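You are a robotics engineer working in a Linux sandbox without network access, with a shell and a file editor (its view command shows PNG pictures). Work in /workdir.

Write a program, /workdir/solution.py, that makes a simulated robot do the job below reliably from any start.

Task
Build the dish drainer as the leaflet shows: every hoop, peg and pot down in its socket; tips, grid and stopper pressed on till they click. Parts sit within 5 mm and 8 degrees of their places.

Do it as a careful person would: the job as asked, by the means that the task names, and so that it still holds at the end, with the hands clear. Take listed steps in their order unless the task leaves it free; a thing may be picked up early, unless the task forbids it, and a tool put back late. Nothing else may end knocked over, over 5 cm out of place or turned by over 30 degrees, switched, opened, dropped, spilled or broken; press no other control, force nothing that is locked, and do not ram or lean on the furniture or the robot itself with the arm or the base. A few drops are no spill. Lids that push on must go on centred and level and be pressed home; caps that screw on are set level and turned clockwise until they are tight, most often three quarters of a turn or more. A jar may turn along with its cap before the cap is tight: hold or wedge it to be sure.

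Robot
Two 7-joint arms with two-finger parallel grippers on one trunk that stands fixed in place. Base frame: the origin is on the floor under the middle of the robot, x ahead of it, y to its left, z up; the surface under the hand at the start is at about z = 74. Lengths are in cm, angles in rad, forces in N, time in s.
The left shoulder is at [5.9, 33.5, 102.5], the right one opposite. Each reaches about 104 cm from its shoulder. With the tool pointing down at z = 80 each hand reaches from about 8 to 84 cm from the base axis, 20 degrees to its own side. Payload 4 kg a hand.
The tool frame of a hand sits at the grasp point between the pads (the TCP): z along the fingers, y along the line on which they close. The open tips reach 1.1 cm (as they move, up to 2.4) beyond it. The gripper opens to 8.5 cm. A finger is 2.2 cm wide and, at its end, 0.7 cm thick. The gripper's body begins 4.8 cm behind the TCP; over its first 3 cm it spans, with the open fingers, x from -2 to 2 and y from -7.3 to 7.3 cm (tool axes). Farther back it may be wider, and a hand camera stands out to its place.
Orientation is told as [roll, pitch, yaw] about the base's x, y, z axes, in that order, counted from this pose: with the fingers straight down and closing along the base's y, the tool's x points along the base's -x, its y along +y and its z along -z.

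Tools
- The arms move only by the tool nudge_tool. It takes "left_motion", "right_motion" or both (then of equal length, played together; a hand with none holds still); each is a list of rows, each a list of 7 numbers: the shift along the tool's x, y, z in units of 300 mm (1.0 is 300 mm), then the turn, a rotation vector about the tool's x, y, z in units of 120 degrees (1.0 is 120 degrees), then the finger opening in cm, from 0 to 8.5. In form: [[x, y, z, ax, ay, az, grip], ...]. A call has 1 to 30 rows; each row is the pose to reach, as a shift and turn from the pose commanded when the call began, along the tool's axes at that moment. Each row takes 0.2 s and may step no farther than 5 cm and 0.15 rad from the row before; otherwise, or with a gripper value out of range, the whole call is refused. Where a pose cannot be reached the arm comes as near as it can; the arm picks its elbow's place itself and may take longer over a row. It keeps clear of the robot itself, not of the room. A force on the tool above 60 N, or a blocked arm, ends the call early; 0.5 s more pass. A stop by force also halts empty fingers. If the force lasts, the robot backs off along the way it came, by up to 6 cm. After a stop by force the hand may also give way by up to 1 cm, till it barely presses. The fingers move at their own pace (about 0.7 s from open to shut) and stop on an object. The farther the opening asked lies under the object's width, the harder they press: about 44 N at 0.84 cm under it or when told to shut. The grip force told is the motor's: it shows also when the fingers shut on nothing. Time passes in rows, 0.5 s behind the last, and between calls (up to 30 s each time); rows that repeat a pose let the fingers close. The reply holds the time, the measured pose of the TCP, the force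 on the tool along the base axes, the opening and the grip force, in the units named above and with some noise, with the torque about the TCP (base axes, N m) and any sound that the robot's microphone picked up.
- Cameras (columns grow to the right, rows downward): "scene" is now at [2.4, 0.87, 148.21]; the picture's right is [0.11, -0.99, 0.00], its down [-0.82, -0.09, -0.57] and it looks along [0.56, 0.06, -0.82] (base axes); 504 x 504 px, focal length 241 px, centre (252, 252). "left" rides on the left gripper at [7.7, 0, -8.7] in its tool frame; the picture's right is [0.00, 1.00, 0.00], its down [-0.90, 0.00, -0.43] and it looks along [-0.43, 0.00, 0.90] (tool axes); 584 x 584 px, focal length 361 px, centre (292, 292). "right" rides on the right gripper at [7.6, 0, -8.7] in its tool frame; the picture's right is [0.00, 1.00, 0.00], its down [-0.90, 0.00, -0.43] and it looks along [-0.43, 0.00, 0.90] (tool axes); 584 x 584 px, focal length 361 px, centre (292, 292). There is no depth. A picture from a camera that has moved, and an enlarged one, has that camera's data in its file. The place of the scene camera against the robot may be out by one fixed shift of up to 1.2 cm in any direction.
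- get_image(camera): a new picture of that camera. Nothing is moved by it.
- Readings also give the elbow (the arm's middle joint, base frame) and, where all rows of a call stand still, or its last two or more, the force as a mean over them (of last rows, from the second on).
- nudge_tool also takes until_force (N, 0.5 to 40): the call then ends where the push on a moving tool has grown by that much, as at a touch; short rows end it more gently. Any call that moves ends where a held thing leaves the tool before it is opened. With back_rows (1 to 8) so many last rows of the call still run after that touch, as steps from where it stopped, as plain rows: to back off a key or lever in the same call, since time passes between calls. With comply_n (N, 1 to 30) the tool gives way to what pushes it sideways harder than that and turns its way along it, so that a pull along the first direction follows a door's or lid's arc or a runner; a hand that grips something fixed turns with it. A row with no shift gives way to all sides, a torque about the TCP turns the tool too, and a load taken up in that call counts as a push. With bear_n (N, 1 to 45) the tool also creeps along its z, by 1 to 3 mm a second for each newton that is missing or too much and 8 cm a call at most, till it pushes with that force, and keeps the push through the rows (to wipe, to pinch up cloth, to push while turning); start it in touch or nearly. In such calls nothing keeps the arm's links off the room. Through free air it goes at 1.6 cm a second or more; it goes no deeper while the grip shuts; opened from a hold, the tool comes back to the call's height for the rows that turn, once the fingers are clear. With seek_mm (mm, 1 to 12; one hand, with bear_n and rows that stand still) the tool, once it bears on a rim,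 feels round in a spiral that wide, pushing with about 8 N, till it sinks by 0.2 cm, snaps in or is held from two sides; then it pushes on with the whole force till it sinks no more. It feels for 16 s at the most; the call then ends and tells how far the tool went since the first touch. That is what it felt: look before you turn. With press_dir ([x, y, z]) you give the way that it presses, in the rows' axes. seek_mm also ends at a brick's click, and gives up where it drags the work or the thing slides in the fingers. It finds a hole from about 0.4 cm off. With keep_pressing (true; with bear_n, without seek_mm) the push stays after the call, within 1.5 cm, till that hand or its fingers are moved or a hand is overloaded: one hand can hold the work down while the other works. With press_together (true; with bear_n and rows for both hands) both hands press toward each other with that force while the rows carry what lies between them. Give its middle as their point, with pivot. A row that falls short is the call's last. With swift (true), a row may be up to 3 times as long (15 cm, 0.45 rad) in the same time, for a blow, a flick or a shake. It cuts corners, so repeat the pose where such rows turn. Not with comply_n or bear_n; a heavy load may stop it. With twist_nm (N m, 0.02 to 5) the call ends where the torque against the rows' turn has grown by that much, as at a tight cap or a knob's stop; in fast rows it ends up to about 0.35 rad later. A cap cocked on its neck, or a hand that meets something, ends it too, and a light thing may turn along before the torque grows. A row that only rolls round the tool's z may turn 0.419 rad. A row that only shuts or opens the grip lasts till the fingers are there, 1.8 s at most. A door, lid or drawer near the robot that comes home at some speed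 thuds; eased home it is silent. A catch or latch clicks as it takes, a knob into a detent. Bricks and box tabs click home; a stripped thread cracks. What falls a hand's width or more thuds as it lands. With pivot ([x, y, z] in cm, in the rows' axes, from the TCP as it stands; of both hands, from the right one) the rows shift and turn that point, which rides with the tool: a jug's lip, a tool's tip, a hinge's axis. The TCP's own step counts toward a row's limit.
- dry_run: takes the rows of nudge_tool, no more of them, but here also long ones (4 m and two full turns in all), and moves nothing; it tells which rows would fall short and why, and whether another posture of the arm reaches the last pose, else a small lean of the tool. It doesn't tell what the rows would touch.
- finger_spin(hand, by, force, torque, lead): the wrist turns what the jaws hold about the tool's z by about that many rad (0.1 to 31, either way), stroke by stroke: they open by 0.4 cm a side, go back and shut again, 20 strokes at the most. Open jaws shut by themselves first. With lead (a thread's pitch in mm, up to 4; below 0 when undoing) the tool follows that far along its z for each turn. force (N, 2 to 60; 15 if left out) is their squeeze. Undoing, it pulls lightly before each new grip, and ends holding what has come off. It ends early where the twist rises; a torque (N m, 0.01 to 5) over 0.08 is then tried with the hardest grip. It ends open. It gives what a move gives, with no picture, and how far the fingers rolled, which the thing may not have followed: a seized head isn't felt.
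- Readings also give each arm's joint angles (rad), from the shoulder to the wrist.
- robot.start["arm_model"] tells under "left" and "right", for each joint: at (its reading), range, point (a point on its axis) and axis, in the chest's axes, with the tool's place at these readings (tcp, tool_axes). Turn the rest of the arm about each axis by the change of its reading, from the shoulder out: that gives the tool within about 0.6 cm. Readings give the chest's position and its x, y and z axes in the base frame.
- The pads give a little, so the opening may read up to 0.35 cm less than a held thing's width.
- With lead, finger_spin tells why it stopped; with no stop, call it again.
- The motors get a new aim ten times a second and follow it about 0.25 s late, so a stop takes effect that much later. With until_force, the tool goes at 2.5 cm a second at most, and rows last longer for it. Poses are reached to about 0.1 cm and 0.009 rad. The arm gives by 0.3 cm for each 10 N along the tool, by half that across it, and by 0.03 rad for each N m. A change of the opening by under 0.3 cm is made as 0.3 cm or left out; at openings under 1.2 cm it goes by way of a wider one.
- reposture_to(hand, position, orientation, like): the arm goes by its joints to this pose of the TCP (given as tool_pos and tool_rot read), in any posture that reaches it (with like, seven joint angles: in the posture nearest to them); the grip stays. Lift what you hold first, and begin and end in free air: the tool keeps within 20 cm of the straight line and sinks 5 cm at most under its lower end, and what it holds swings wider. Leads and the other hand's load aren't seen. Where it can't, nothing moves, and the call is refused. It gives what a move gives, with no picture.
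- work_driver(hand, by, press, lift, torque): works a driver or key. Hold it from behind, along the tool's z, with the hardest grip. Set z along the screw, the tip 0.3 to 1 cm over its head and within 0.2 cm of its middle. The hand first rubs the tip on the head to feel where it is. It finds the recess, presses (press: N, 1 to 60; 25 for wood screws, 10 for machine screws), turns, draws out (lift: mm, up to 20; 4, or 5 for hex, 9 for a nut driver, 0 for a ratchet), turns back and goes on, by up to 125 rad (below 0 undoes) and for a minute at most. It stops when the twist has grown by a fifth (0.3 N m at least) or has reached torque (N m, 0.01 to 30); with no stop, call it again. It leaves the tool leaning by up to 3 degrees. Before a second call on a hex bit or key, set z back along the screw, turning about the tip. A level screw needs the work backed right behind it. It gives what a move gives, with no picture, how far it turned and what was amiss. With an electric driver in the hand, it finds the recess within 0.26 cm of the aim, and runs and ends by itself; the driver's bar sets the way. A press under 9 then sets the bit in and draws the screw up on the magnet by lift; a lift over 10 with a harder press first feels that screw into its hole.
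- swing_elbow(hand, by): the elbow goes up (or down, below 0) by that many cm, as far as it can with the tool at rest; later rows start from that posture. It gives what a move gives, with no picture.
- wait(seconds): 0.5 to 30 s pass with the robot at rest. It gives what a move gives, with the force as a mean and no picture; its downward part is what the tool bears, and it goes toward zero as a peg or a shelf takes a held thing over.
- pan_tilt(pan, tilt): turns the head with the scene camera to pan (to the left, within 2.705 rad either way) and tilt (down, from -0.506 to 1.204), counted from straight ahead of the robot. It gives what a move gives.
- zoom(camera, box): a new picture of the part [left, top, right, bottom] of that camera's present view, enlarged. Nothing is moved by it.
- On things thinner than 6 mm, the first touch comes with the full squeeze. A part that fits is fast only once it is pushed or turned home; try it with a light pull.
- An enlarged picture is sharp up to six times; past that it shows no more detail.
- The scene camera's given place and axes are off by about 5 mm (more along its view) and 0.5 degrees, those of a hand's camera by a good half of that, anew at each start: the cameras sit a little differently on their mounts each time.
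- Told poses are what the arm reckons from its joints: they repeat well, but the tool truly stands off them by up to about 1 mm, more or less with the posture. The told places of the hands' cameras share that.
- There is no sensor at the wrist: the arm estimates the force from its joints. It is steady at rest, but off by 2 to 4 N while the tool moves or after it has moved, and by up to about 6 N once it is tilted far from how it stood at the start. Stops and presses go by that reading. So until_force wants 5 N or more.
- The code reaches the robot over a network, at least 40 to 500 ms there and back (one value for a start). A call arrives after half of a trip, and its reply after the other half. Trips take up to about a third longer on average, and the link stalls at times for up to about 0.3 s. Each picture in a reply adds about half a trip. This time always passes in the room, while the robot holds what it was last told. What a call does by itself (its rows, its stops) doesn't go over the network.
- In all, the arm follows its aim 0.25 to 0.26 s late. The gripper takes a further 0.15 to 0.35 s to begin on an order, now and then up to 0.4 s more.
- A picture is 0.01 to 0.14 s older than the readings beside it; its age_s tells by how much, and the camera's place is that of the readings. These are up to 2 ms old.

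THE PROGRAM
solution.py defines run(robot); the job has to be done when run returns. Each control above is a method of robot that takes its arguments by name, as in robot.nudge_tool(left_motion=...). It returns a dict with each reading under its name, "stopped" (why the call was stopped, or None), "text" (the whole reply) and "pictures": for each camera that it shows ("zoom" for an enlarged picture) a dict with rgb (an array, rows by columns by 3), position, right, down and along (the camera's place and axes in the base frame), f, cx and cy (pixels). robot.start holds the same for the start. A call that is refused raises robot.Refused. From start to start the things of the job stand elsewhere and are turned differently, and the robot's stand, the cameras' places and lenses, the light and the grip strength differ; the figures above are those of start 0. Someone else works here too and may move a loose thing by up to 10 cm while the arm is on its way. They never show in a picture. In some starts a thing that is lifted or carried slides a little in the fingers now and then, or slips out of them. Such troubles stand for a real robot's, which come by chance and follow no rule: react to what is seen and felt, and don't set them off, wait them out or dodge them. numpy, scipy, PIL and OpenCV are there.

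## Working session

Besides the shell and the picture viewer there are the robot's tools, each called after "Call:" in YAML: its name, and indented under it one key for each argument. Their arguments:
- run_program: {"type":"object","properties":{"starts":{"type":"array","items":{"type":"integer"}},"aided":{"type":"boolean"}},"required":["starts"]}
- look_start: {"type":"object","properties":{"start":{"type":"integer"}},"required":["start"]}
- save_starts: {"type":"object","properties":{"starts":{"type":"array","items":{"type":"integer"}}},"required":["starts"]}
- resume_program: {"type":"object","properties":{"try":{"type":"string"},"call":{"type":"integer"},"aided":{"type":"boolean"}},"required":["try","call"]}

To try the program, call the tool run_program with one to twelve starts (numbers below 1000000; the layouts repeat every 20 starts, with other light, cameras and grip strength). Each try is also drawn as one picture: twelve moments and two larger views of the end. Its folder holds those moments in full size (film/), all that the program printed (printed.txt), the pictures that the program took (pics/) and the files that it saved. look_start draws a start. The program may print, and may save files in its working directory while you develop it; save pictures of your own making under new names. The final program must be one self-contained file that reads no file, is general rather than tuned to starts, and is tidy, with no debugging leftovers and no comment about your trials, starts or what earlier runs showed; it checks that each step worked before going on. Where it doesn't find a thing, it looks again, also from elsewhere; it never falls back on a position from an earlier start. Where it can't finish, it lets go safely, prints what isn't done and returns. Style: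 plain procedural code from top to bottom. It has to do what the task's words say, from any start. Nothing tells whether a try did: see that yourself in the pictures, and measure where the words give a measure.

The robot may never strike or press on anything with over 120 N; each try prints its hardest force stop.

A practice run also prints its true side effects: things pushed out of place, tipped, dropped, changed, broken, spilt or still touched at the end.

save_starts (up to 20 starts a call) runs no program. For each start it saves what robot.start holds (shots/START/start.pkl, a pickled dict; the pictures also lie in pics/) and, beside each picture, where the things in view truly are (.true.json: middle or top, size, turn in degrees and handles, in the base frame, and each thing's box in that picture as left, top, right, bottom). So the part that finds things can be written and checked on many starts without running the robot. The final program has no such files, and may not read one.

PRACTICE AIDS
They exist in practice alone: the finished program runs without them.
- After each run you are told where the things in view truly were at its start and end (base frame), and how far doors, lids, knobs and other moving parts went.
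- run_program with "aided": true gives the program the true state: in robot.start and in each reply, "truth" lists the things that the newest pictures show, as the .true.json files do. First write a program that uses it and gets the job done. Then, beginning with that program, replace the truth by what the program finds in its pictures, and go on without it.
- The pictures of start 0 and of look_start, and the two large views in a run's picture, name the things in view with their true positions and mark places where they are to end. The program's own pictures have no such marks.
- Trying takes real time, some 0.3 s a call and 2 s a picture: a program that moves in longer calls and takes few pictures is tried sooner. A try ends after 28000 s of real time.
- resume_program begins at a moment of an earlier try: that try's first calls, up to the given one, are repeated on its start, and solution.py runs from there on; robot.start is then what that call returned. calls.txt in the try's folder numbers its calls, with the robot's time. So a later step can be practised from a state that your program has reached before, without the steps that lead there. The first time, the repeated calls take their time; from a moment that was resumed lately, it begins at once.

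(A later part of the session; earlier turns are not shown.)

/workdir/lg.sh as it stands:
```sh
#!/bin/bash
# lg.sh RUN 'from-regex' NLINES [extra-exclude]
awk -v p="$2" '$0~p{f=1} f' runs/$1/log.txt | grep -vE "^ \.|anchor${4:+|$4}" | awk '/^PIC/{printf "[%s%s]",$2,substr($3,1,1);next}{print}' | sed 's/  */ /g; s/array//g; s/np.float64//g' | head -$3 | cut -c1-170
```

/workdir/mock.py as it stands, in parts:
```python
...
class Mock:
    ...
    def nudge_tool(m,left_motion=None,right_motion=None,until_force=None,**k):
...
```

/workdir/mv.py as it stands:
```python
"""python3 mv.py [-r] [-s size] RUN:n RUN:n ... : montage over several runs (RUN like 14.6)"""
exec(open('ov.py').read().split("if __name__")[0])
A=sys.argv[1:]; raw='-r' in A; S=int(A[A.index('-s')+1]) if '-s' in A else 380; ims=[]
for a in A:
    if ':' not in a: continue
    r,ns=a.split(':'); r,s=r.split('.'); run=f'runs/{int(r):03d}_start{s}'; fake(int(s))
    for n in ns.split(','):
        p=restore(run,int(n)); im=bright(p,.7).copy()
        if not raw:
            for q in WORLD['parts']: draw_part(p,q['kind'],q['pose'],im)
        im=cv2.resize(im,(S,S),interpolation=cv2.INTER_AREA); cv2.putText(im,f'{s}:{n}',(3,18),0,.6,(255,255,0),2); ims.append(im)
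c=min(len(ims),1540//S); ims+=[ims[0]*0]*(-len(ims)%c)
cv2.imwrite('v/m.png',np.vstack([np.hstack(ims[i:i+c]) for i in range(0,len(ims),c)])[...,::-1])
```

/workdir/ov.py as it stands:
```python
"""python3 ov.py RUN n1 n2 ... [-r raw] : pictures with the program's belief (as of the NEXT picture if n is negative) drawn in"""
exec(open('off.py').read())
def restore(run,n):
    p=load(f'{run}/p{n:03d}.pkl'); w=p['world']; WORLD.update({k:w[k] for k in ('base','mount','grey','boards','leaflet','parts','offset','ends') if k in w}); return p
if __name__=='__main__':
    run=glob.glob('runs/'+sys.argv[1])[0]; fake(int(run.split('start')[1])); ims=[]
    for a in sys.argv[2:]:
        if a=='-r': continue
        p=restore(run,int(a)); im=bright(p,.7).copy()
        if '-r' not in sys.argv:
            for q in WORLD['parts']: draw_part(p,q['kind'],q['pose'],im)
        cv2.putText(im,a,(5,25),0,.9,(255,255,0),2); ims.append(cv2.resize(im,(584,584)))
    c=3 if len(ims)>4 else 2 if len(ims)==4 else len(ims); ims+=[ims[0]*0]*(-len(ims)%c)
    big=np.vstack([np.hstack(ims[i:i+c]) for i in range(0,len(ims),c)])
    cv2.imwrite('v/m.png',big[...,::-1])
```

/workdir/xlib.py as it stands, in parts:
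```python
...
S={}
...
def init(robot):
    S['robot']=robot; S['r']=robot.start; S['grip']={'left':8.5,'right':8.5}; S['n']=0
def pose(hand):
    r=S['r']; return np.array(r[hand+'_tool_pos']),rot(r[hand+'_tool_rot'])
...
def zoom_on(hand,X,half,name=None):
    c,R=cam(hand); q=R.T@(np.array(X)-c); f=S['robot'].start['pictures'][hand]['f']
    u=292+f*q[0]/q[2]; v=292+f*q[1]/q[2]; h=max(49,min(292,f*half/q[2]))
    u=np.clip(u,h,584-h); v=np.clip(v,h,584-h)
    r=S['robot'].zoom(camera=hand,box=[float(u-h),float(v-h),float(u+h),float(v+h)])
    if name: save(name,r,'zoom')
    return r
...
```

```bash
cd /workdir; ./lg.sh 021_start110 "== .'cutlery pot', 0. 0" 75 'fit |elbow' | sed -E 's/ q \[[^]]*\]//' | cut -c1-210
```

```text
== ('cutlery pot', 0) 0 1019.1
[197r][198r][199s]examined cutlery pot [0.89, 0.89] [ 71.98 -38.8 79.26] 12 T [ 0.08 -0.1 -0.04] tilt 12/12
way ('right', False, 0.6, 'lean', ([ 8., 20.]), 'to', 0)
[200r]before grasp cutlery pot [-0.02 0. -0.01] 0.88 1.0 T [ 0.06 -0.09 -0.05] tilt 12/12
[201s][202r] held cutlery pot [0.82, 0.76, 0.7] [ 0.08 -0.04 -0.04] 0.01 T [ 0.07 0.07 -0.05] tilt 1/1
 correction [-0.02 0.05 0.04] 0.013
 inserted cutlery pot left 0.04
 clicked False 0.04
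== ('cutlery pot', 0) 1 1060.5
[203s][204r]checked ('cutlery pot', 0) 0.9 1.33 rise 0.03 T [ 0.12 -0.04 0.03] tilt 0/0
== ('grid', 0) 0 1060.5
[205r][206r][207s]examined grid [0.81, 0.81] [ 53.69 -44.92 75.39] 0 T [ 0.09 -0.12 -0.01] tilt 0/0
way ('right', False, 1.6, 'lean', ([0., 0.]), 'to', 0)
[208r]before grasp grid [ 0.03 0.04 -0.01] 0.79 1.0 T [ 0.12 -0.08 -0.02] tilt 1/0
LOST grid [ 57.53 -24.7 79.16]
== ('grid', 0) 1 1088.3
hunt grid [ 57.53 -24.7 79.16]
[209s][210s][211s][212s][213s][214s][215s][216s][217s][218s]base [0.11, 0.22] 1
[219r][220r][221s]examined grid [0.8, 0.81] [ 57.03 -27.76 75.39] 0 T [ 0.13 -0.06 -0.01] tilt 0/0
way ('right', False, 1.6, 'lean', ([0., 0.]), 'to', 0)
[222r]before grasp grid [ 0.01 0.06 -0.01] 0.84 1.0 T [ 0.13 0.01 -0.01] tilt 1/0
[223s][224r] in place [[0.9, 0.9], [0.9, 0.9], [0.2, 0.8], [0.9, 0.9], [0.9, 0.6], [0.9, 0.6], [0.9, 0.6], [0.7, 1.5], [0.8, 0.9], [0.9, 1.1], [0.9, 1.0], [0.9, 1.0], [1.
 carrier [0.82 0.63] T [ 0.15 -0.03 -0. ] tilt 0/0
 held grid [0.78, 0.74, 0.68] [ 0.03 0.04 -0.08] 0.01 T [ 0.04 0.02 -0.07] tilt 0/0
 correction [0.11 0.04 0.05] 0.014
 inserted grid left 0.14
 clicked True -0.02
== ('grid', 0) 2 1138.9
[225s][226r]checked ('grid', 0) 0.17 1.93 rise 1.47 T [1.66 0.17 1.14] tilt 1/11
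[227r][228s][229r]checked ('grid', 0) 0.07 1.99 rise -0.63 T [ 1.69 0.16 -0.96] tilt 1/11
[230r][231s][232r]checked ('grid', 0) 0.08 2.0 rise -0.58 T [ 1.69 0.14 -0.91] tilt 1/11
== ('grid', 0) 3 1149.1
hunt grid [ 59.79 -13.46 83.69]
[233s][234s][235s][236s][237s][238s][239s][240s][241s][242s]base [0.11, 0.2] 1
[243r][244r][245s]examined grid [-0.01, -0.02, -0.02] [ 65.71 -16.11 75.33] 0 T [ 7.61 -2.51 -9.27] tilt 0/11
[246r][247r][248s]examined grid [-0.28, 0.37, 0.25] [55.51 -5.46 78.72] 93 T [-2.59 8.14 -5.88] tilt 93/11
[249r][250r][251s]examined grid [0.45, 0.1, 0.08, 0.6, 0.64] [57.92 -5.99 74.15] 90 T [ -0.18 7.61 -10.45] tilt 90/11
[252r][253r][254s]examined grid [0.0, -0.03, 0.51, 0.33] [55.06 -4.29 78.33] 109 T [-3.04 9.31 -6.27] tilt 109/11
[255r][256r][257s]examined grid [-0.28, 0.35, 0.34] [58.44 -5.54 78.43] 94 T [ 0.34 8.06 -6.17] tilt 94/11
[258r][259r][260r][261r][262s]examined grid [-0.28, 0.01, -0.0, 0.02] [ 56.2 -12.96 79.36] 65 T [-1.9 0.64 -5.24] tilt 65/11
[263r][264r][265s]examined grid [0.0, 0.06, -0.29, 0.34, 0.3] [ 56.97 -12.29 81.71] 104 T [-1.13 1.31 -2.89] tilt 104/11
[266r][267r][268l][269l][270s]examined grid [0.02, 0.27, 0.18] [49.71 66.78 76.46] 46 T [-8.39 80.38 -8.14] tilt 46/11
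[271l][272l][273s]examined grid [0.03, 0.22, 0.22] [49.5 66.35 76.69] 130 T [-8.6 79.95 -7.91] tilt 130/11
[274r][275r][276l][277l][278s]examined grid [0.01, 0.06, 0.27, 0.28] [49.36 66.24 77.05] 88 T [-8.74 79.84 -7.55] tilt 88/11
[279l][280l][281s]examined grid [0.05, 0.02, 0.6, 0.22] [41.18 76.85 77.07] 107 T [-16.92 90.45 -7.53] tilt 107/11
[282l][283l][284s]examined grid [0.03, 0.07, 0.04, 0.24, 0.35] [40.48 75.64 76.12] 32 T [-17.62 89.24 -8.48] tilt 32/11
[285l][286l][287l][288l][289s]examined grid [0.03, 0.16, 0.38, 0.12] [40.46 76.94 77.17] 16 T [-17.64 90.54 -7.43] tilt 16/11
[290l][291l][292s]examined grid [0.09, 0.1, 0.08, 0.32, 0.27] [40.88 76.62 76.35] 42 T [-17.22 90.22 -8.25] tilt 42/11
[293r][294r][295l][296l][297s]examined grid [0.02, 0.14, 0.39, 0.25] [40.6 76.6 76.47] 135 T [-17.5 90.2 -8.13] tilt 135/11
[298l][299l][300s]examined grid [0.03, 0.05, 0.09, 0.32, 0.32] [40.85 76.63 76.34] 41 T [-17.25 90.23 -8.26] tilt 41/11
[301l][302l][303l][304l][305s]examined grid [0.02, 0.14, 0.39, 0.25] [40.59 76.57 76.46] 135 T [-17.51 90.17 -8.14] tilt 135/11
[306l][307l][308s]examined grid [0.03, 0.1, 0.08, 0.33, 0.33] [40.85 76.63 76.35] 41 T [-17.25 90.23 -8.25] tilt 41/11
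hunt grid [ 59.79 -13.46 83.69]
[309s][310s][311s][312s][313s][314s][315s][316s][317s][318s]base [0.1, 0.21] 1
[319r][320r][321s]examined grid [-0.01, -0.02, -0.02] [ 66.47 -16.34 75.33] 0 T [ 8.37 -2.74 -9.27] tilt 0/11
[322r][323r][324s]examined grid [-0.01, -0.02, -0.01] [ 59.87 -17.43 79.15] 105 T [ 1.77 -3.83 -5.45] tilt 105/11
[325r][326r][327s]examined grid [-0.29, 0.18, 0.22] [56.12 -6.62 77.52] 52 T [-1.98 6.98 -7.08] tilt 52/11
[328r][329r][330r][331r][332r][333r][334l][335l][336r][337r][338l][339l]== ('brush pot', 0) 0 1552.9
[340r][341r][342s]examined brush pot [1.0, 1.0] [ 67.85 -30.2 78.07] 0 T [ 0.15 -0.1 -0.03] tilt 0/0
way ('right', False, 0.1, 'lean', ([0., 0.]), 'to', 0)
[343r]before grasp brush pot [-0.02 0.06 -0.01] 0.91 1.0 T [ 0.14 -0.04 -0.03] tilt 0/0
[344s][345r] held brush pot [0.63, 0.59, 0.53] [-0.01 0.07 -0.04] 0.01 T [ 0.11 0.05 -0. ] tilt 0/0
 correction [-0.06 0.03 0.04] 0.006
 inserted brush pot left -0.01
 clicked False -0.01
== ('brush pot', 0) 1 1595.8
[346s][347r] in place [[0.8, 0.9], [0.8, 0.9], [0.5, 0.8], [0.5, 0.9], [0.8, 0.6], [0.4, 0.6], [0.7, 0.6], [0.5, 1.6], [0.7, 0.9], [0.6, 0.8], [0.9, 1.0], [0.6, 1.0], [0.
checked ('brush pot', 0) 0.87 1.25 rise -0.09 T [ 0.12 0.1 -0.09] tilt 0/0
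[348s] final ('stopper', 0) 0.64 1.0
 final ('tall hoop', 0) 0.79 0.8
 final ('tall hoop', 1) 0.8 0.87
 final ('tall hoop', 2) 0.76 0.88
 final ('low hoop', 0) 0.82 0.92
 final ('low hoop', 1) 0.84 0.88
 final ('low hoop', 2) 0.83 0.81
```

View /workdir/runs/021_start110/film.png

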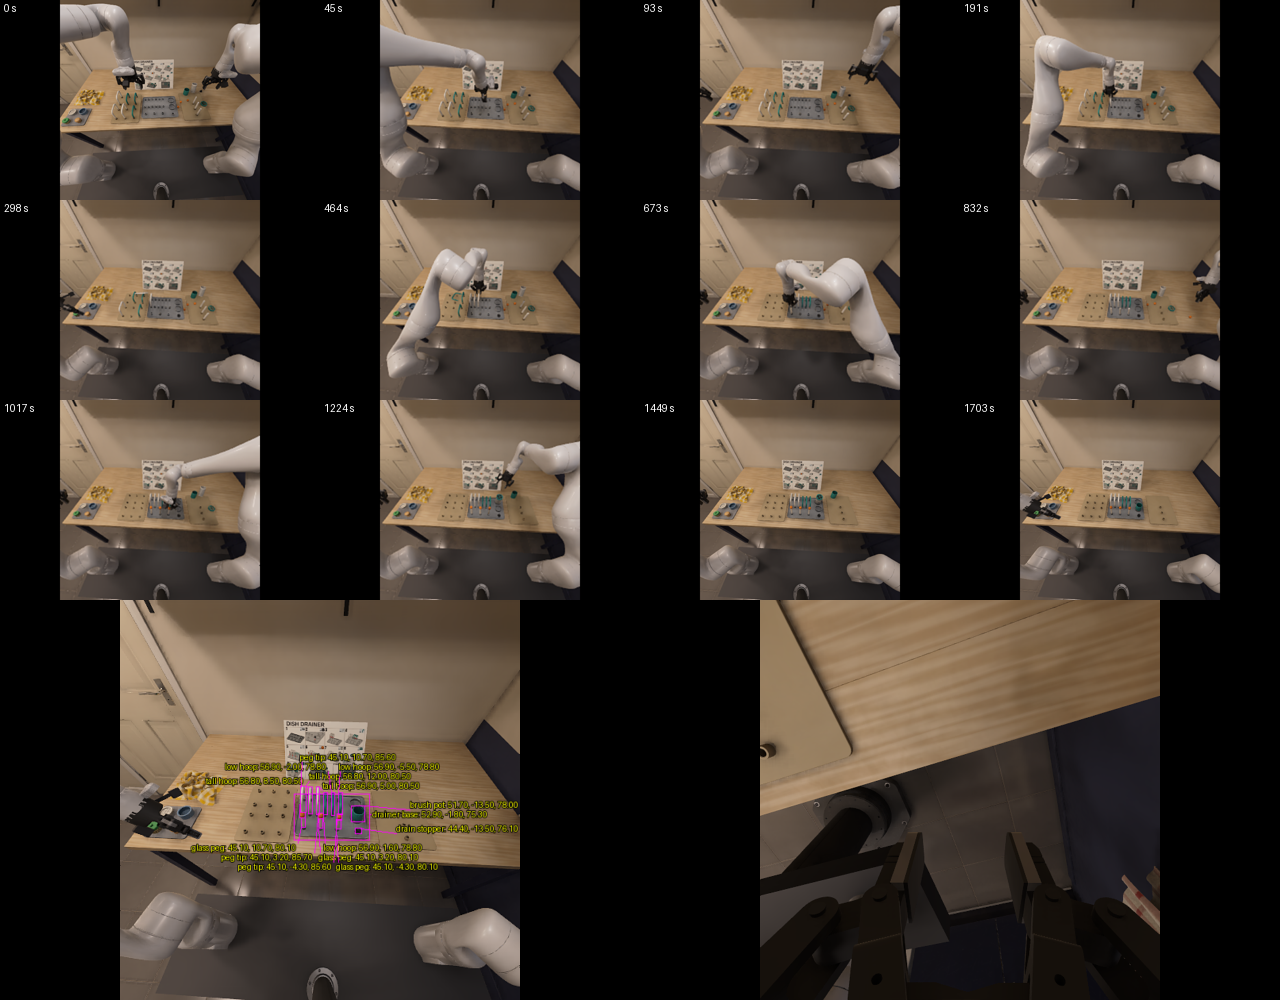

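```bash
cd /workdir; awk '/PIC 224 /{f=1} /PIC 227 /{f=0} f' runs/021_start110/log.txt | sed -E 's/ q \[[^]]*\]//; s/row [0-9]+ \((left|right) hand\): the force on the tool//' | grep -v "in place" | cut -c1-200; ./lg.sh 021_start110 "final .'brush" 22 'fit |elbow' | cut -c1-170; python3 mv.py -s 450 21.110:223,224,225,226,227,229
```

```text
PIC 224 right
  anchor 0.19 1 0.12 1 [0. 0.] [52.89 -1.73]
  carrier [0.82 0.63] T [ 0.15 -0.03 -0.  ] tilt 0/0
  held grid [0.78, 0.74, 0.68] [ 0.03  0.04 -0.08] 0.01 T [ 0.04  0.02 -0.07] tilt 0/0
  correction [0.11 0.04 0.05] 0.014
 . 1124.6 r [ 59.91 -13.43  87.32] e [ 0.08 -0.04  0.05] [ 0.  2. -1.] F [1.6, -1.4, -1.4] op 5.89   
 . 1128.6 r [ 59.88 -13.31  86.11] e [0.05 0.08 0.54] [ 2. -5. -2.] F [1.0, -1.7, -0.1] op 5.89 {'until_force': 7.5}  changed by as much as 
  inserted grid left 0.14
 . 1130.0 r [ 59.84 -13.36  86.08] e [-0.04 -0.05  0.33] [ 1. -4. -0.] F [0.7, -1.5, 4.2] op 5.89   
 . 1131.5 r [ 59.92 -13.31  86.07] e [ 0.01 -0.05  0.68] [ 0. -2. -0.] F [-1.0, -2.8, 10.3] op 5.89   
 . 1132.8 r [ 59.9  -13.33  86.07] e [ 0.06 -0.05  1.04] [ 3. -3.  1.] F [-2.3, -2.7, 14.7] op 5.89   
 . 1134.2 r [ 59.82 -13.31  85.92] e [ 0.05 -0.04  1.25] [ 1. -3.  0.] F [-3.4, -3.9, 19.2] op 5.89   ['heard: snap']
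 . 1135.6 r [ 59.81 -13.38  85.95] e [-0.01 -0.07  0.03] [5. 2. 2.] F [0.6, -0.8, 1.9] op 5.89   
  clicked True -0.02
 . 1137.3 r [ 59.8 -13.4  85.9] e [-0.02 -0.09 -0.02] [-4.  2.  1.] F [0.7, -0.7, -0.4] op 6.61   
 . 1138.9 r [ 59.82 -13.43  90.96] e [ 0.01 -0.1   0.04] [-2. -0.  1.] F [1.3, -1.1, -2.1] op 6.61   
== ('grid', 0) 2 1138.9
PIC 225 scene
PIC 226 right
  anchor 0.21 1 0.18 1 [0. 0.] [52.89 -1.73]
checked ('grid', 0) 0.17 1.93 rise 1.47 T [1.66 0.17 1.14] tilt 1/11
 . 1142.4 r [ 61.13 -19.33 101.01] e [ 0.05 -0.04 -0.05] [-1.  0.  0.] F [0.8, -0.1, -0.6] op 6.61   
 final ('brush pot', 0) 0.88 0.63
== ('cutlery pot', 0) 0 1600.4
[349r][350s][351r]checked ('cutlery pot', 0) 0.37 1.37 rise -0.47 T [ 0.36 0.1 -0.88] tilt 4/10
[352r][353s][354r] in place [[0.8, 1.2], [0.8, 1.0], [0.8, 0.8], [0.8, 0.9], [0.9, 0.8], [0.9, 0.6], [0.8, 0.6], [0.7, 1.0], [0.8, 0.9], [0.8, 1.7], [0.9, 1.0], [0.9, 1.0
checked ('cutlery pot', 0) 0.47 1.47 rise 0.53 T [ 0.28 -0.12 0.11] tilt 6/10
 pressed cutlery pot False 0.52
== ('cutlery pot', 0) 1 1629.3
[355s][356r]checked ('cutlery pot', 0) 0.36 1.32 rise 0.34 T [ 0.3 0.24 -0.08] tilt 5/10
[357r][358s][359r]checked ('cutlery pot', 0) 0.44 1.43 rise 0.11 T [ 0.07 0.11 -0.33] tilt 7/10
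[360r][361s][362r] in place [[0.8, 1.2], [0.8, 1.0], [0.8, 0.8], [0.8, 0.9], [0.9, 0.8], [0.8, 0.6], [0.8, 0.6], [0.7, 1.0], [0.8, 0.9], [0.8, 1.6], [0.9, 1.0], [0.9, 1.0
checked ('cutlery pot', 0) 0.46 1.47 rise 0.47 T [ 0.28 -0.14 0.05] tilt 5/10
 pressed cutlery pot False 0.43
== ('cutlery pot', 0) 2 1660.5
[363s][364r]checked ('cutlery pot', 0) 0.19 1.2 rise 0.11 T [14.06 38.01 1.71] tilt 1/97
[365r][366s][367r]checked ('cutlery pot', 0) 0.11 1.39 rise -0.1 T [ 7.32 79.8 3.2 ] tilt 0/90
[368r][369s][370r] in place [[0.8, 1.2], [0.8, 1.0], [0.8, 0.8], [0.8, 0.9], [0.9, 0.8], [0.9, 0.6], [0.8, 0.6], [0.8, 1.0], [0.8, 0.9], [0.8, 1.7], [0.9, 1.0], [0.9, 1.0
checked ('cutlery pot', 0) 0.14 1.44 rise 0.48 T [ 7.24 79.73 3.78] tilt 1/90
== ('cutlery pot', 0) 3 1670.0
hunt cutlery pot [ 59.64 -13.47 80.08]
[371s][372s][373s][374s][375s][376s][377s][378s][379s][380s]base [0.09, 0.16] 1
[381l][382l][383s]examined cutlery pot [0.09, 0.18, 0.3, 0.36, 0.4] [27.73 27.5 76.65] 90 
[384l][385l]CAPPED
```

View /workdir/v/m.png

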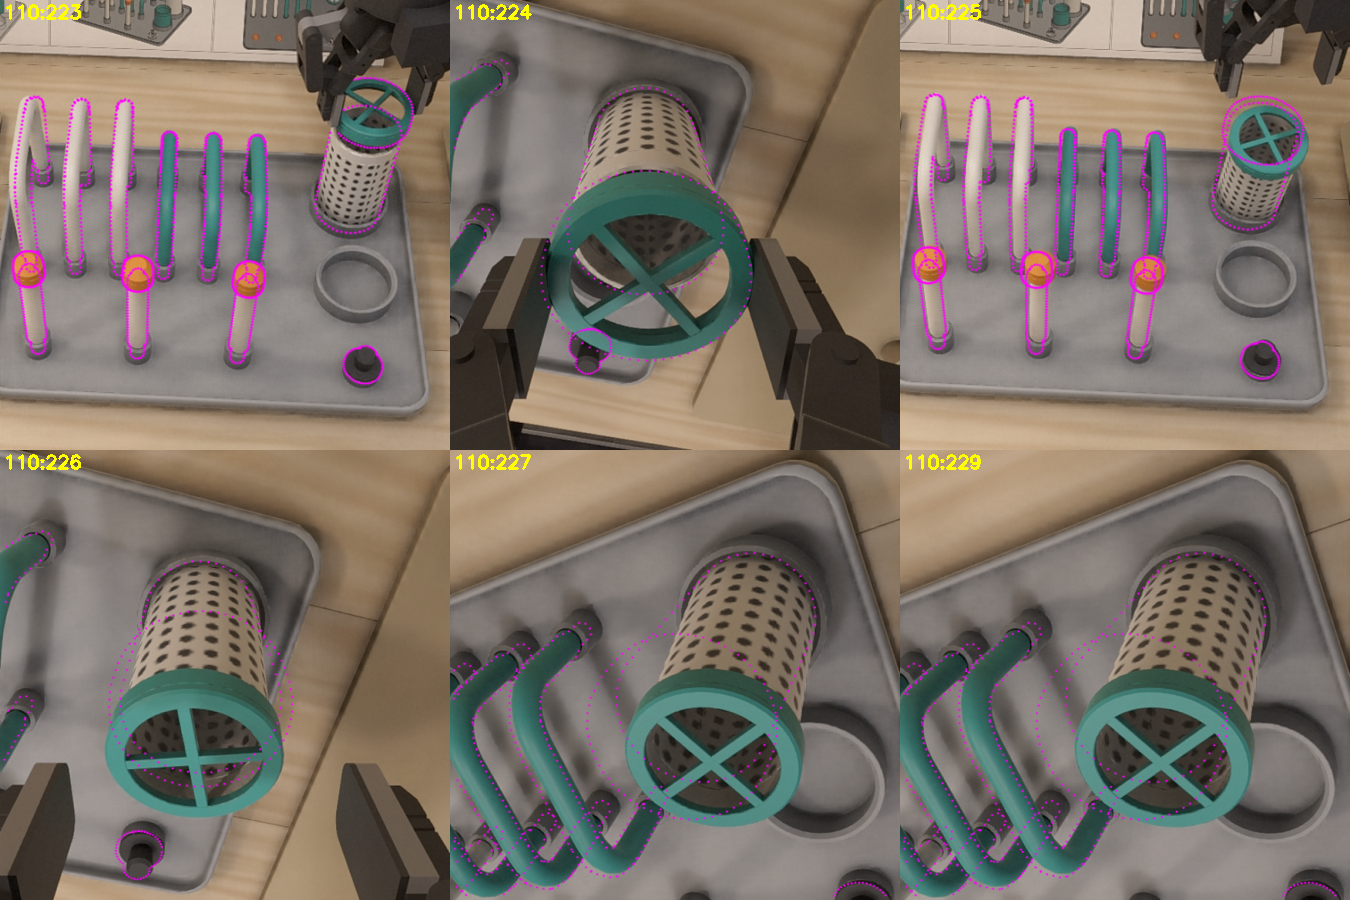

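```bash
cd /workdir; grep -n " 11[23][0-9]\.[0-9]" runs/021_start110/calls.txt | tail -14 | cut -c1-150; cat t24.py | head -30; cat xlib.py | head -50
```

```text
645:645 1122.1 s nudge_tool
646:646 1122.5 s zoom
647:647 1123.0 s zoom
648:648 1124.6 s nudge_tool
649:649 1128.6 s nudge_tool
650:650 1130.0 s nudge_tool
651:651 1131.5 s nudge_tool
652:652 1132.8 s nudge_tool
653:653 1134.2 s nudge_tool
654:654 1135.6 s nudge_tool
655:655 1137.3 s nudge_tool
656:656 1138.9 s nudge_tool
657:657 1139.2 s zoom
658:658 1139.7 s zoom
"""world of a run's picture -> planner.  python3 t24.py 19.40:PIC kind k"""
exec(open('t22.py').read().split("if __name__")[0])
import glob
def from_picture(spec, kind, at=None):
    r, n = spec.split(':'); a, b = r.split('.'); p = pickle.load(open(f'runs/{int(a):03d}_start{b}/p{int(n):03d}.pkl', 'rb'))
    s = int(b) % 20; P, T = prepare(s); WORLD.update(pickle.load(open(f'v/world{s}.pkl', 'rb'))); find_table([load(P['scene'][0])])
    WORLD.update({k: v for k, v in p['world'].items() if k in ('base', 'boards', 'leaflet', 'parts', 'ends')}); WORLD.update(unexplored=False, held=None); WORLD['aim'] = {h: parking(h) for h in SIDE}
    ps = [q for q in WORLD['parts'] if q['kind'] == kind and q['place'] is None]
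    return min(ps, key=lambda q: np.linalg.norm(middle_of(kind, q['pose'])[:2] - at))
if __name__ == '__main__':
    for spec, step, at in [('19.40:%s' % sys.argv[1], ('tall hoop', 1), (52, 15)), ('19.40:199', ('low hoop', 0), (80, 15)), ('19.48:115', ('tip', 1), (51, -9)), ('19.59:44', ('stopper', 0), (46, -13))]:
        part = from_picture(spec, step[0], at); print(spec, middle_of(step[0], part['pose']), np.degrees(tilt_of(part['pose'])))
        state = copy.deepcopy({x: WORLD[x] for x in ('base', 'boards', 'leaflet', 'parts', 'table', 'ends')})
        others = [q for q in state['parts'] if q['kind'] == step[0] and q['place'] is None]; me = min(others, key=lambda q: np.abs(q['pose'] - part['pose']).sum()); state['parts'] = [me] + [q for q in state['parts'] if q is not me]
        pickle.dump((int(spec.split('.')[1].split(':')[0]) % 20, step, state), open(f'v/noway_r{spec[3:5]}_{step[0].replace(" ", "")}_0.pkl', 'wb'))
        print(chain(part, step))
import numpy as np, pickle, json, time
from scipy.spatial.transform import Rotation as Rot
from PIL import Image
R0=np.diag([-1.,1.,-1.])
S={}
def rot(rpy): return Rot.from_euler('xyz',rpy).as_matrix()@R0
def rv(v): return Rot.from_rotvec(v).as_matrix()
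def init(robot):
    S['robot']=robot; S['r']=robot.start; S['grip']={'left':8.5,'right':8.5}; S['n']=0
def pose(hand):
    r=S['r']; return np.array(r[hand+'_tool_pos']),rot(r[hand+'_tool_rot'])
def brief(hand,tag=''):
    r=S['r']
    extra=[l for l in r['text'].split('\n') if not l.startswith(('left','right','chest','head','time'))]
    print(tag,r['time_s'],hand,r[hand+'_tool_pos'],r[hand+'_tool_rot'],'F',r[hand+'_ft_force'],'T',r[hand+'_wrist_torque'],'op',r[hand+'_opening'],r[hand+'_gripper_force'],'stop',r['stopped'],extra)
def move(hand,p,R=None,grip=None,step=3.5,hold=0,tag='',**kw):
    p0,Rc=pose(hand)
    if R is None: R=Rc
    if grip is not None: S['grip'][hand]=grip
    grip=S['grip'][hand]
    d=Rc.T@(np.array(p)-p0); w=Rot.from_matrix(Rc.T@R).as_rotvec()
    n=min(30-hold,int(max(np.linalg.norm(d)/step,np.linalg.norm(w)/0.12))+1)
    rows=[[*(d*k/n/30),*(w*k/n/np.radians(120)),grip] for k in range(1,n+1)]
    rows+=[rows[-1]]*hold
    S['r']=S['robot'].nudge_tool(**{hand+'_motion':rows},**kw)
    brief(hand,tag)
    return S['r']
def grip(hand,g):
    S['grip'][hand]=g
    S['r']=S['robot'].nudge_tool(**{hand+'_motion':[[0,0,0,0,0,0,g]]*2}); brief(hand,'grip')
CAMP=np.array([7.65,0,-8.7]); CAMR=np.array([[0,1,0],[-0.9028,0,-0.4302],[-0.4302,0,0.9028]]).T
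def cam(hand):
    p,R=pose(hand); return p+R@CAMP,R@CAMR
def save(name,r,key):
    P=r['pictures'][key]; pickle.dump((P,{k:v for k,v in r.items() if k!='pictures'}),open(name+'.pkl','wb'))
def zoom_on(hand,X,half,name=None):
    c,R=cam(hand); q=R.T@(np.array(X)-c); f=S['robot'].start['pictures'][hand]['f']
    u=292+f*q[0]/q[2]; v=292+f*q[1]/q[2]; h=max(49,min(292,f*half/q[2]))
    u=np.clip(u,h,584-h); v=np.clip(v,h,584-h)
    r=S['robot'].zoom(camera=hand,box=[float(u-h),float(v-h),float(u+h),float(v+h)])
    if name: save(name,r,'zoom')
    return r
def view_pose(X,dist,yaw,pitch,v=-0.35):
    R=rot([0,pitch,yaw]); ray=R@CAMR@np.array([0,v,1.]); ray/=np.linalg.norm(ray)
    return np.array(X)-dist*ray-R@CAMP,R
```

```bash
cd /workdir; cat > x1.py <<'EOF'

def run(r):
    init(r)
    def st(tag):
        rep = zoom_on('right', [59.8, -13.4, 82], 8)
        print(tag, [(t['name'][:12], t['centre'], t['tilt']) for t in rep['truth'] if t['name'] in ('cutlery pot', 'cutlery grid')], rep['text'].count('heard'))
    def go(dz, g, n=1):
        S['r'] = r.nudge_tool(right_motion=[[0, 0, dz / 30, 0, 0, 0, g]] * n); print(S['r']['right_tool_pos'], S['r']['right_ft_force'], S['r']['right_wrist_torque'], S['r']['right_opening'])
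    st('at 654')
    go(0, 6.6, 2); st('opened')
    for k in range(4):
        go(-0.6, 6.6); st('up')
EOF
cat xlib.py x1.py > solution.py
```

```text
(no output)
```

Call:
resume_program:
  try: "021_start110"
  call: 654
  aided: true

```text
start 110: the program crashed; ended at 1136 s after 0 calls; force stops 0; side effects: drainer grid is still touched; picture: runs/022_start110/film.png
truly, at the start (base frame, cm): drainer base middle [52.8, -1.7, 75.3], turned -90.0 degrees; tall hoop middle [46.0, 36.0, 80.6], turned -90.0 degrees; tall hoop middle [61.0, 36.0, 80.6], turned -90.0 degrees; tall hoop middle [46.0, 28.5, 80.6], turned -90.0 degrees; low hoop middle [61.0, 28.5, 78.9], turned -90.0 degrees; low hoop middle [46.0, 21.0, 78.9], turned -90.0 degrees; low hoop middle [61.0, 21.0, 78.9], turned -90.0 degrees; glass peg middle [42.0, -34.5, 80.2], turned -90.0 degrees; glass peg middle [48.2, -34.5, 80.2], turned -90.0 degrees; glass peg middle [54.4, -34.5, 80.2], turned -90.0 degrees; cutlery pot middle [71.8, -38.7, 79.3], turned -101.0 degrees; brush pot middle [67.7, -30.1, 78.1], turned -54.0 degrees; peg tip middle [58.5, -30.2, 75.7], turned -163.0 degrees; peg tip middle [56.9, -22.9, 75.7], turned 2.0 degrees; peg tip middle [51.2, -19.3, 74.9], turned -164.0 degrees; cutlery grid middle [53.6, -44.8, 75.4], turned -164.0 degrees
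truly, at the end (base frame, cm): drainer base middle [52.8, -1.7, 75.3], turned -90.0 degrees; tall hoop middle [56.8, 5.1, 80.5], turned -90.0 degrees; tall hoop middle [56.8, 8.6, 80.5], turned 90.0 degrees; tall hoop middle [56.8, 12.3, 80.5], turned -90.0 degrees; low hoop middle [56.8, -5.4, 78.8], turned -90.0 degrees; low hoop middle [56.8, -1.9, 78.8], turned -90.0 degrees; low hoop middle [56.8, 1.6, 78.8], turned -90.0 degrees; glass peg middle [44.9, 10.8, 80.1], turned -43.0 degrees; glass peg middle [45.0, 3.3, 80.1], turned -39.0 degrees; glass peg middle [44.9, -4.2, 80.1], turned -46.0 degrees; cutlery pot middle [59.7, -13.4, 79.6], turned -73.0 degrees; brush pot middle [67.7, -30.1, 78.1], turned -54.0 degrees; peg tip middle [44.9, -4.2, 85.6], turned -133.0 degrees; peg tip middle [44.9, 3.3, 85.7], turned 31.0 degrees; peg tip middle [44.9, 10.8, 85.6], turned -79.0 degrees; cutlery grid middle [59.7, -13.5, 84.3], turned -130.0 degrees
Traceback (most recent call last):
  File "solution.py", line 54, in run
    st('at 654')
    ~~^^^^^^^^^^
  File "solution.py", line 50, in st
    rep = zoom_on('right', [59.8, -13.4, 82], 8)
  File "solution.py", line 37, in zoom_on
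    c,R=cam(hand); q=R.T@(np.array(X)-c); f=S['robot'].start['pictures'][hand]['f']
                                            ~~~~~~~~~~~~~~~~~~~~~~~~~~~~^^^^^^
KeyError: 'right'
```

```bash
cd /workdir; sed -i "s/f=S\['robot'\].start\['pictures'\]\[hand\]\['f'\]/f=361/" xlib.py; cat xlib.py x1.py > solution.py
```

```text
(no output)
```

Call:
resume_program:
  try: "021_start110"
  call: 654
  aided: true

```text
start 110: the program ran to its end; ended at 1144 s after 11 calls; force stops 0; side effects: none; picture: runs/023_start110/film.png
truly, at the start (base frame, cm): drainer base middle [52.8, -1.7, 75.3], turned -90.0 degrees; tall hoop middle [46.0, 36.0, 80.6], turned -90.0 degrees; tall hoop middle [61.0, 36.0, 80.6], turned -90.0 degrees; tall hoop middle [46.0, 28.5, 80.6], turned -90.0 degrees; low hoop middle [61.0, 28.5, 78.9], turned -90.0 degrees; low hoop middle [46.0, 21.0, 78.9], turned -90.0 degrees; low hoop middle [61.0, 21.0, 78.9], turned -90.0 degrees; glass peg middle [42.0, -34.5, 80.2], turned -90.0 degrees; glass peg middle [48.2, -34.5, 80.2], turned -90.0 degrees; glass peg middle [54.4, -34.5, 80.2], turned -90.0 degrees; cutlery pot middle [71.8, -38.7, 79.3], turned -101.0 degrees; brush pot middle [67.7, -30.1, 78.1], turned -54.0 degrees; peg tip middle [58.5, -30.2, 75.7], turned -163.0 degrees; peg tip middle [56.9, -22.9, 75.7], turned 2.0 degrees; peg tip middle [51.2, -19.3, 74.9], turned -164.0 degrees; cutlery grid middle [53.6, -44.8, 75.4], turned -164.0 degrees
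truly, at the end (base frame, cm): drainer base middle [52.8, -1.7, 75.3], turned -90.0 degrees; tall hoop middle [56.8, 5.1, 80.5], turned -90.0 degrees; tall hoop middle [56.8, 8.6, 80.5], turned 90.0 degrees; tall hoop middle [56.8, 12.3, 80.5], turned -90.0 degrees; low hoop middle [56.8, -5.4, 78.8], turned -90.0 degrees; low hoop middle [56.8, -1.9, 78.8], turned -90.0 degrees; low hoop middle [56.8, 1.6, 78.8], turned -90.0 degrees; glass peg middle [44.9, 10.8, 80.1], turned -43.0 degrees; glass peg middle [45.0, 3.3, 80.1], turned -39.0 degrees; glass peg middle [44.9, -4.2, 80.1], turned -46.0 degrees; cutlery pot middle [59.6, -13.5, 79.6], turned -73.0 degrees; brush pot middle [67.7, -30.1, 78.1], turned -54.0 degrees; peg tip middle [44.9, -4.2, 85.6], turned -133.0 degrees; peg tip middle [44.9, 3.3, 85.7], turned 31.0 degrees; peg tip middle [44.9, 10.8, 85.6], turned -79.0 degrees; cutlery grid middle [59.6, -13.5, 84.3], turned -130.0 degrees
at 654 [('cutlery pot', [59.7, -13.4, 79.6], 1), ('cutlery grid', [59.7, -13.5, 84.3], 1)] 0
[59.9, -13.44, 85.91] [0.9, -1.8, -0.5] [0.34, 0.19, -0.01] 6.61
opened [('cutlery pot', [59.6, -13.5, 79.6], 0), ('cutlery grid', [59.6, -13.5, 84.3], 0)] 0
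[59.89, -13.45, 86.53] [0.8, -1.4, -1.2] [0.25, 0.14, -0.07] 6.61
up [('cutlery pot', [59.6, -13.5, 79.6], 0), ('cutlery grid', [59.6, -13.5, 84.3], 0)] 0
[59.96, -13.47, 87.07] [0.2, -1.1, -1.2] [0.21, -0.01, -0.09] 6.61
up [('cutlery pot', [59.6, -13.5, 79.6], 0), ('cutlery grid', [59.6, -13.5, 84.3], 0)] 0
[59.93, -13.36, 87.76] [0.4, -0.7, -1.4] [0.17, 0.08, 0.0] 6.61
up [('cutlery pot', [59.6, -13.5, 79.6], 0), ('cutlery grid', [59.6, -13.5, 84.3], 0)] 0
[60.0, -13.42, 88.28] [0.1, -1.3, -0.9] [0.19, 0.19, -0.08] 6.61
up [('cutlery pot', [59.6, -13.5, 79.6], 0), ('cutlery grid', [59.6, -13.5, 84.3], 0)] 0
```

```bash
cd /workdir; cat > x1.py <<'EOF'

def run(r):
    init(r)
    def st(tag):
        rep = zoom_on('right', [59.8, -13.4, 82], 8)
        print(tag, [(t['name'][:12], t['centre'], t['tilt']) for t in rep['truth'] if t['name'] in ('cutlery pot', 'cutlery grid')], rep['text'].count('heard'))
    def go(dzs, g):
        S['r'] = r.nudge_tool(right_motion=[[0, 0, dz / 30, 0, 0, 0, g] for dz in dzs]); print(S['r']['right_tool_pos'], S['r']['right_tool_rot'], S['r']['right_opening'])
    go([0, 0], 6.6)
    go([-1, -2.33, -3.67, -5], 6.6); st('up')
    for k in range(3):
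        go([1.5, 3, 4, 5], 6.6); go([0, 0], 0); st('regripped'); go([0, 0], 6.6); go([-1, -2.33, -3.67, -5], 6.6); st('up')
EOF
cat xlib.py x1.py > solution.py
```

```text
(no output)
```

Call:
resume_program:
  try: "021_start110"
  call: 654
  aided: true

```text
start 110: the program ran to its end; ended at 1163 s after 21 calls; force stops 0; side effects: none; picture: runs/024_start110/film.png
truly, at the start (base frame, cm): drainer base middle [52.8, -1.7, 75.3], turned -90.0 degrees; tall hoop middle [46.0, 36.0, 80.6], turned -90.0 degrees; tall hoop middle [61.0, 36.0, 80.6], turned -90.0 degrees; tall hoop middle [46.0, 28.5, 80.6], turned -90.0 degrees; low hoop middle [61.0, 28.5, 78.9], turned -90.0 degrees; low hoop middle [46.0, 21.0, 78.9], turned -90.0 degrees; low hoop middle [61.0, 21.0, 78.9], turned -90.0 degrees; glass peg middle [42.0, -34.5, 80.2], turned -90.0 degrees; glass peg middle [48.2, -34.5, 80.2], turned -90.0 degrees; glass peg middle [54.4, -34.5, 80.2], turned -90.0 degrees; cutlery pot middle [71.8, -38.7, 79.3], turned -101.0 degrees; brush pot middle [67.7, -30.1, 78.1], turned -54.0 degrees; peg tip middle [58.5, -30.2, 75.7], turned -163.0 degrees; peg tip middle [56.9, -22.9, 75.7], turned 2.0 degrees; peg tip middle [51.2, -19.3, 74.9], turned -164.0 degrees; cutlery grid middle [53.6, -44.8, 75.4], turned -164.0 degrees
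truly, at the end (base frame, cm): drainer base middle [52.9, -1.9, 75.3], turned -90.0 degrees; tall hoop middle [56.9, 4.9, 80.5], turned -90.0 degrees; tall hoop middle [56.9, 8.4, 80.5], turned 90.0 degrees; tall hoop middle [56.9, 11.9, 80.5], turned -90.0 degrees; low hoop middle [56.9, -5.6, 78.8], turned -90.0 degrees; low hoop middle [56.9, -2.1, 78.8], turned -90.0 degrees; low hoop middle [56.9, 1.4, 78.8], turned -90.0 degrees; glass peg middle [45.1, 10.6, 80.1], turned -37.0 degrees; glass peg middle [45.1, 3.1, 80.1], turned -38.0 degrees; glass peg middle [45.1, -4.4, 80.1], turned -44.0 degrees; cutlery pot middle [59.0, -13.7, 80.0], turned -102.0 degrees; brush pot middle [67.7, -30.1, 78.1], turned -54.0 degrees; peg tip middle [45.1, -4.4, 85.6], turned -131.0 degrees; peg tip middle [45.1, 3.1, 85.7], turned 32.0 degrees; peg tip middle [45.1, 10.6, 85.6], turned -73.0 degrees; cutlery grid middle [58.2, -13.9, 84.6], turned -159.0 degrees
[59.91, -13.42, 85.91] [-0.002, -0.012, -2.896] 6.61
[59.98, -13.45, 90.95] [-0.002, -0.011, -2.896] 6.61
up [('cutlery pot', [58.9, -13.6, 80.0], 11), ('cutlery grid', [58.1, -13.6, 84.6], 11)] 0
[59.93, -13.44, 85.84] [-0.002, -0.014, -2.895] 6.55
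[59.91, -13.43, 85.89] [-0.002, -0.012, -2.896] 5.8
regripped [('cutlery pot', [59.0, -13.7, 80.0], 10), ('cutlery grid', [58.2, -13.9, 84.6], 10)] 0
[59.91, -13.43, 85.89] [-0.002, -0.012, -2.896] 6.67
[59.98, -13.44, 90.96] [-0.002, -0.01, -2.896] 6.67
up [('cutlery pot', [59.0, -13.7, 80.0], 10), ('cutlery grid', [58.2, -13.9, 84.6], 10)] 0
[59.98, -13.44, 85.93] [-0.002, -0.012, -2.896] 6.67
[59.96, -13.44, 85.95] [-0.002, -0.012, -2.897] 5.77
regripped [('cutlery pot', [59.0, -13.7, 80.0], 10), ('cutlery grid', [58.2, -13.9, 84.6], 10)] 0
[59.96, -13.44, 85.95] [-0.002, -0.012, -2.897] 6.64
[59.98, -13.46, 90.96] [-0.002, -0.012, -2.896] 6.64
up [('cutlery pot', [59.0, -13.7, 80.0], 10), ('cutlery grid', [58.2, -13.9, 84.6], 10)] 0
[59.96, -13.41, 85.92] [-0.002, -0.012, -2.897] 6.64
[59.96, -13.41, 85.91] [-0.002, -0.014, -2.897] 5.8
regripped [('cutlery pot', [59.0, -13.7, 80.0], 10), ('cutlery grid', [58.2, -13.9, 84.6], 10)] 0
[59.96, -13.41, 85.91] [-0.002, -0.012, -2.897] 6.67
[59.97, -13.45, 90.97] [-0.004, -0.012, -2.897] 6.67
up [('cutlery pot', [59.0, -13.7, 80.0], 10), ('cutlery grid', [58.2, -13.9, 84.6], 10)] 0
```

```bash
cd /workdir; cat > x1.py <<'EOF'

def run(r):
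    init(r)
    def st(tag):
        rep = zoom_on('right', [59.8, -13.4, 82], 8)
        print(tag, [(t['name'][8:12], t['centre'], t['tilt']) for t in rep['truth'] if t['name'] in ('cutlery pot', 'cutlery grid')])
        return next(t['tilt'] for t in rep['truth'] if t['name'] == 'cutlery pot')
    def go(dzs, g):
        S['r'] = r.nudge_tool(right_motion=[[0, 0, dz / 30, 0, 0, 0, g] for dz in dzs])
    p0, R = pose('right')
    def back(g):
        p, _ = pose('right'); d = R.T @ (p0 - p)
        S['r'] = r.nudge_tool(right_motion=[[*(d * k / 10 / 30), 0, 0, 0, g] for k in range(1, 11)])
    go([0, 0], 7.6); go([-1, -2.33, -3.67, -5], 7.6); st('wide fast')
    for g, rows in ((7.6, [-1, -2.33, -3.67, -5]), (6.6, [-0.4, -0.8, -1.2, -1.6, -2.6, -3.8, -5]), (6.6, [-0.4, -0.8, -1.2, -1.6, -2.6, -3.8, -5]), (6.6, [-1, -2.33, -3.67, -5]), (6.6, [-1, -2.33, -3.67, -5])):
        back(7.6); go([0, 0], 0); go([0, 0], g); print(S['r']['right_tool_pos'], S['r']['right_opening']); go(rows, g)
        if st(f'{g} {len(rows)}') > 5: break
EOF
cat xlib.py x1.py > solution.py
```

```text
(no output)
```

Call:
resume_program:
  try: "021_start110"
  call: 654
  aided: true

```text
start 110: the program ran to its end; ended at 1148 s after 8 calls; force stops 0; side effects: none; picture: runs/025_start110/film.png
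truly, at the start (base frame, cm): drainer base middle [52.8, -1.7, 75.3], turned -90.0 degrees; tall hoop middle [46.0, 36.0, 80.6], turned -90.0 degrees; tall hoop middle [61.0, 36.0, 80.6], turned -90.0 degrees; tall hoop middle [46.0, 28.5, 80.6], turned -90.0 degrees; low hoop middle [61.0, 28.5, 78.9], turned -90.0 degrees; low hoop middle [46.0, 21.0, 78.9], turned -90.0 degrees; low hoop middle [61.0, 21.0, 78.9], turned -90.0 degrees; glass peg middle [42.0, -34.5, 80.2], turned -90.0 degrees; glass peg middle [48.2, -34.5, 80.2], turned -90.0 degrees; glass peg middle [54.4, -34.5, 80.2], turned -90.0 degrees; cutlery pot middle [71.8, -38.7, 79.3], turned -101.0 degrees; brush pot middle [67.7, -30.1, 78.1], turned -54.0 degrees; peg tip middle [58.5, -30.2, 75.7], turned -163.0 degrees; peg tip middle [56.9, -22.9, 75.7], turned 2.0 degrees; peg tip middle [51.2, -19.3, 74.9], turned -164.0 degrees; cutlery grid middle [53.6, -44.8, 75.4], turned -164.0 degrees
truly, at the end (base frame, cm): drainer base middle [52.9, -1.9, 75.3], turned -90.0 degrees; tall hoop middle [56.9, 4.9, 80.5], turned -90.0 degrees; tall hoop middle [56.9, 8.4, 80.5], turned 90.0 degrees; tall hoop middle [56.9, 11.9, 80.5], turned -90.0 degrees; low hoop middle [56.9, -5.6, 78.8], turned -90.0 degrees; low hoop middle [56.9, -2.1, 78.8], turned -90.0 degrees; low hoop middle [56.9, 1.4, 78.8], turned -90.0 degrees; glass peg middle [45.1, 10.6, 80.1], turned -37.0 degrees; glass peg middle [45.1, 3.1, 80.1], turned -38.0 degrees; glass peg middle [45.1, -4.4, 80.1], turned -44.0 degrees; cutlery pot middle [59.0, -13.7, 80.0], turned -101.0 degrees; brush pot middle [67.7, -30.1, 78.1], turned -54.0 degrees; peg tip middle [45.1, -4.4, 85.6], turned -131.0 degrees; peg tip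 middle [45.1, 3.1, 85.7], turned 32.0 degrees; peg tip middle [45.1, 10.6, 85.6], turned -73.0 degrees; cutlery grid middle [58.2, -13.9, 84.6], turned -159.0 degrees
wide fast [('pot', [58.9, -13.6, 80.0], 11), ('grid', [58.1, -13.6, 84.6], 11)]
[59.9, -13.4, 85.96] 7.63
7.6 4 [('pot', [59.0, -13.7, 80.0], 10), ('grid', [58.2, -13.9, 84.6], 10)]
```

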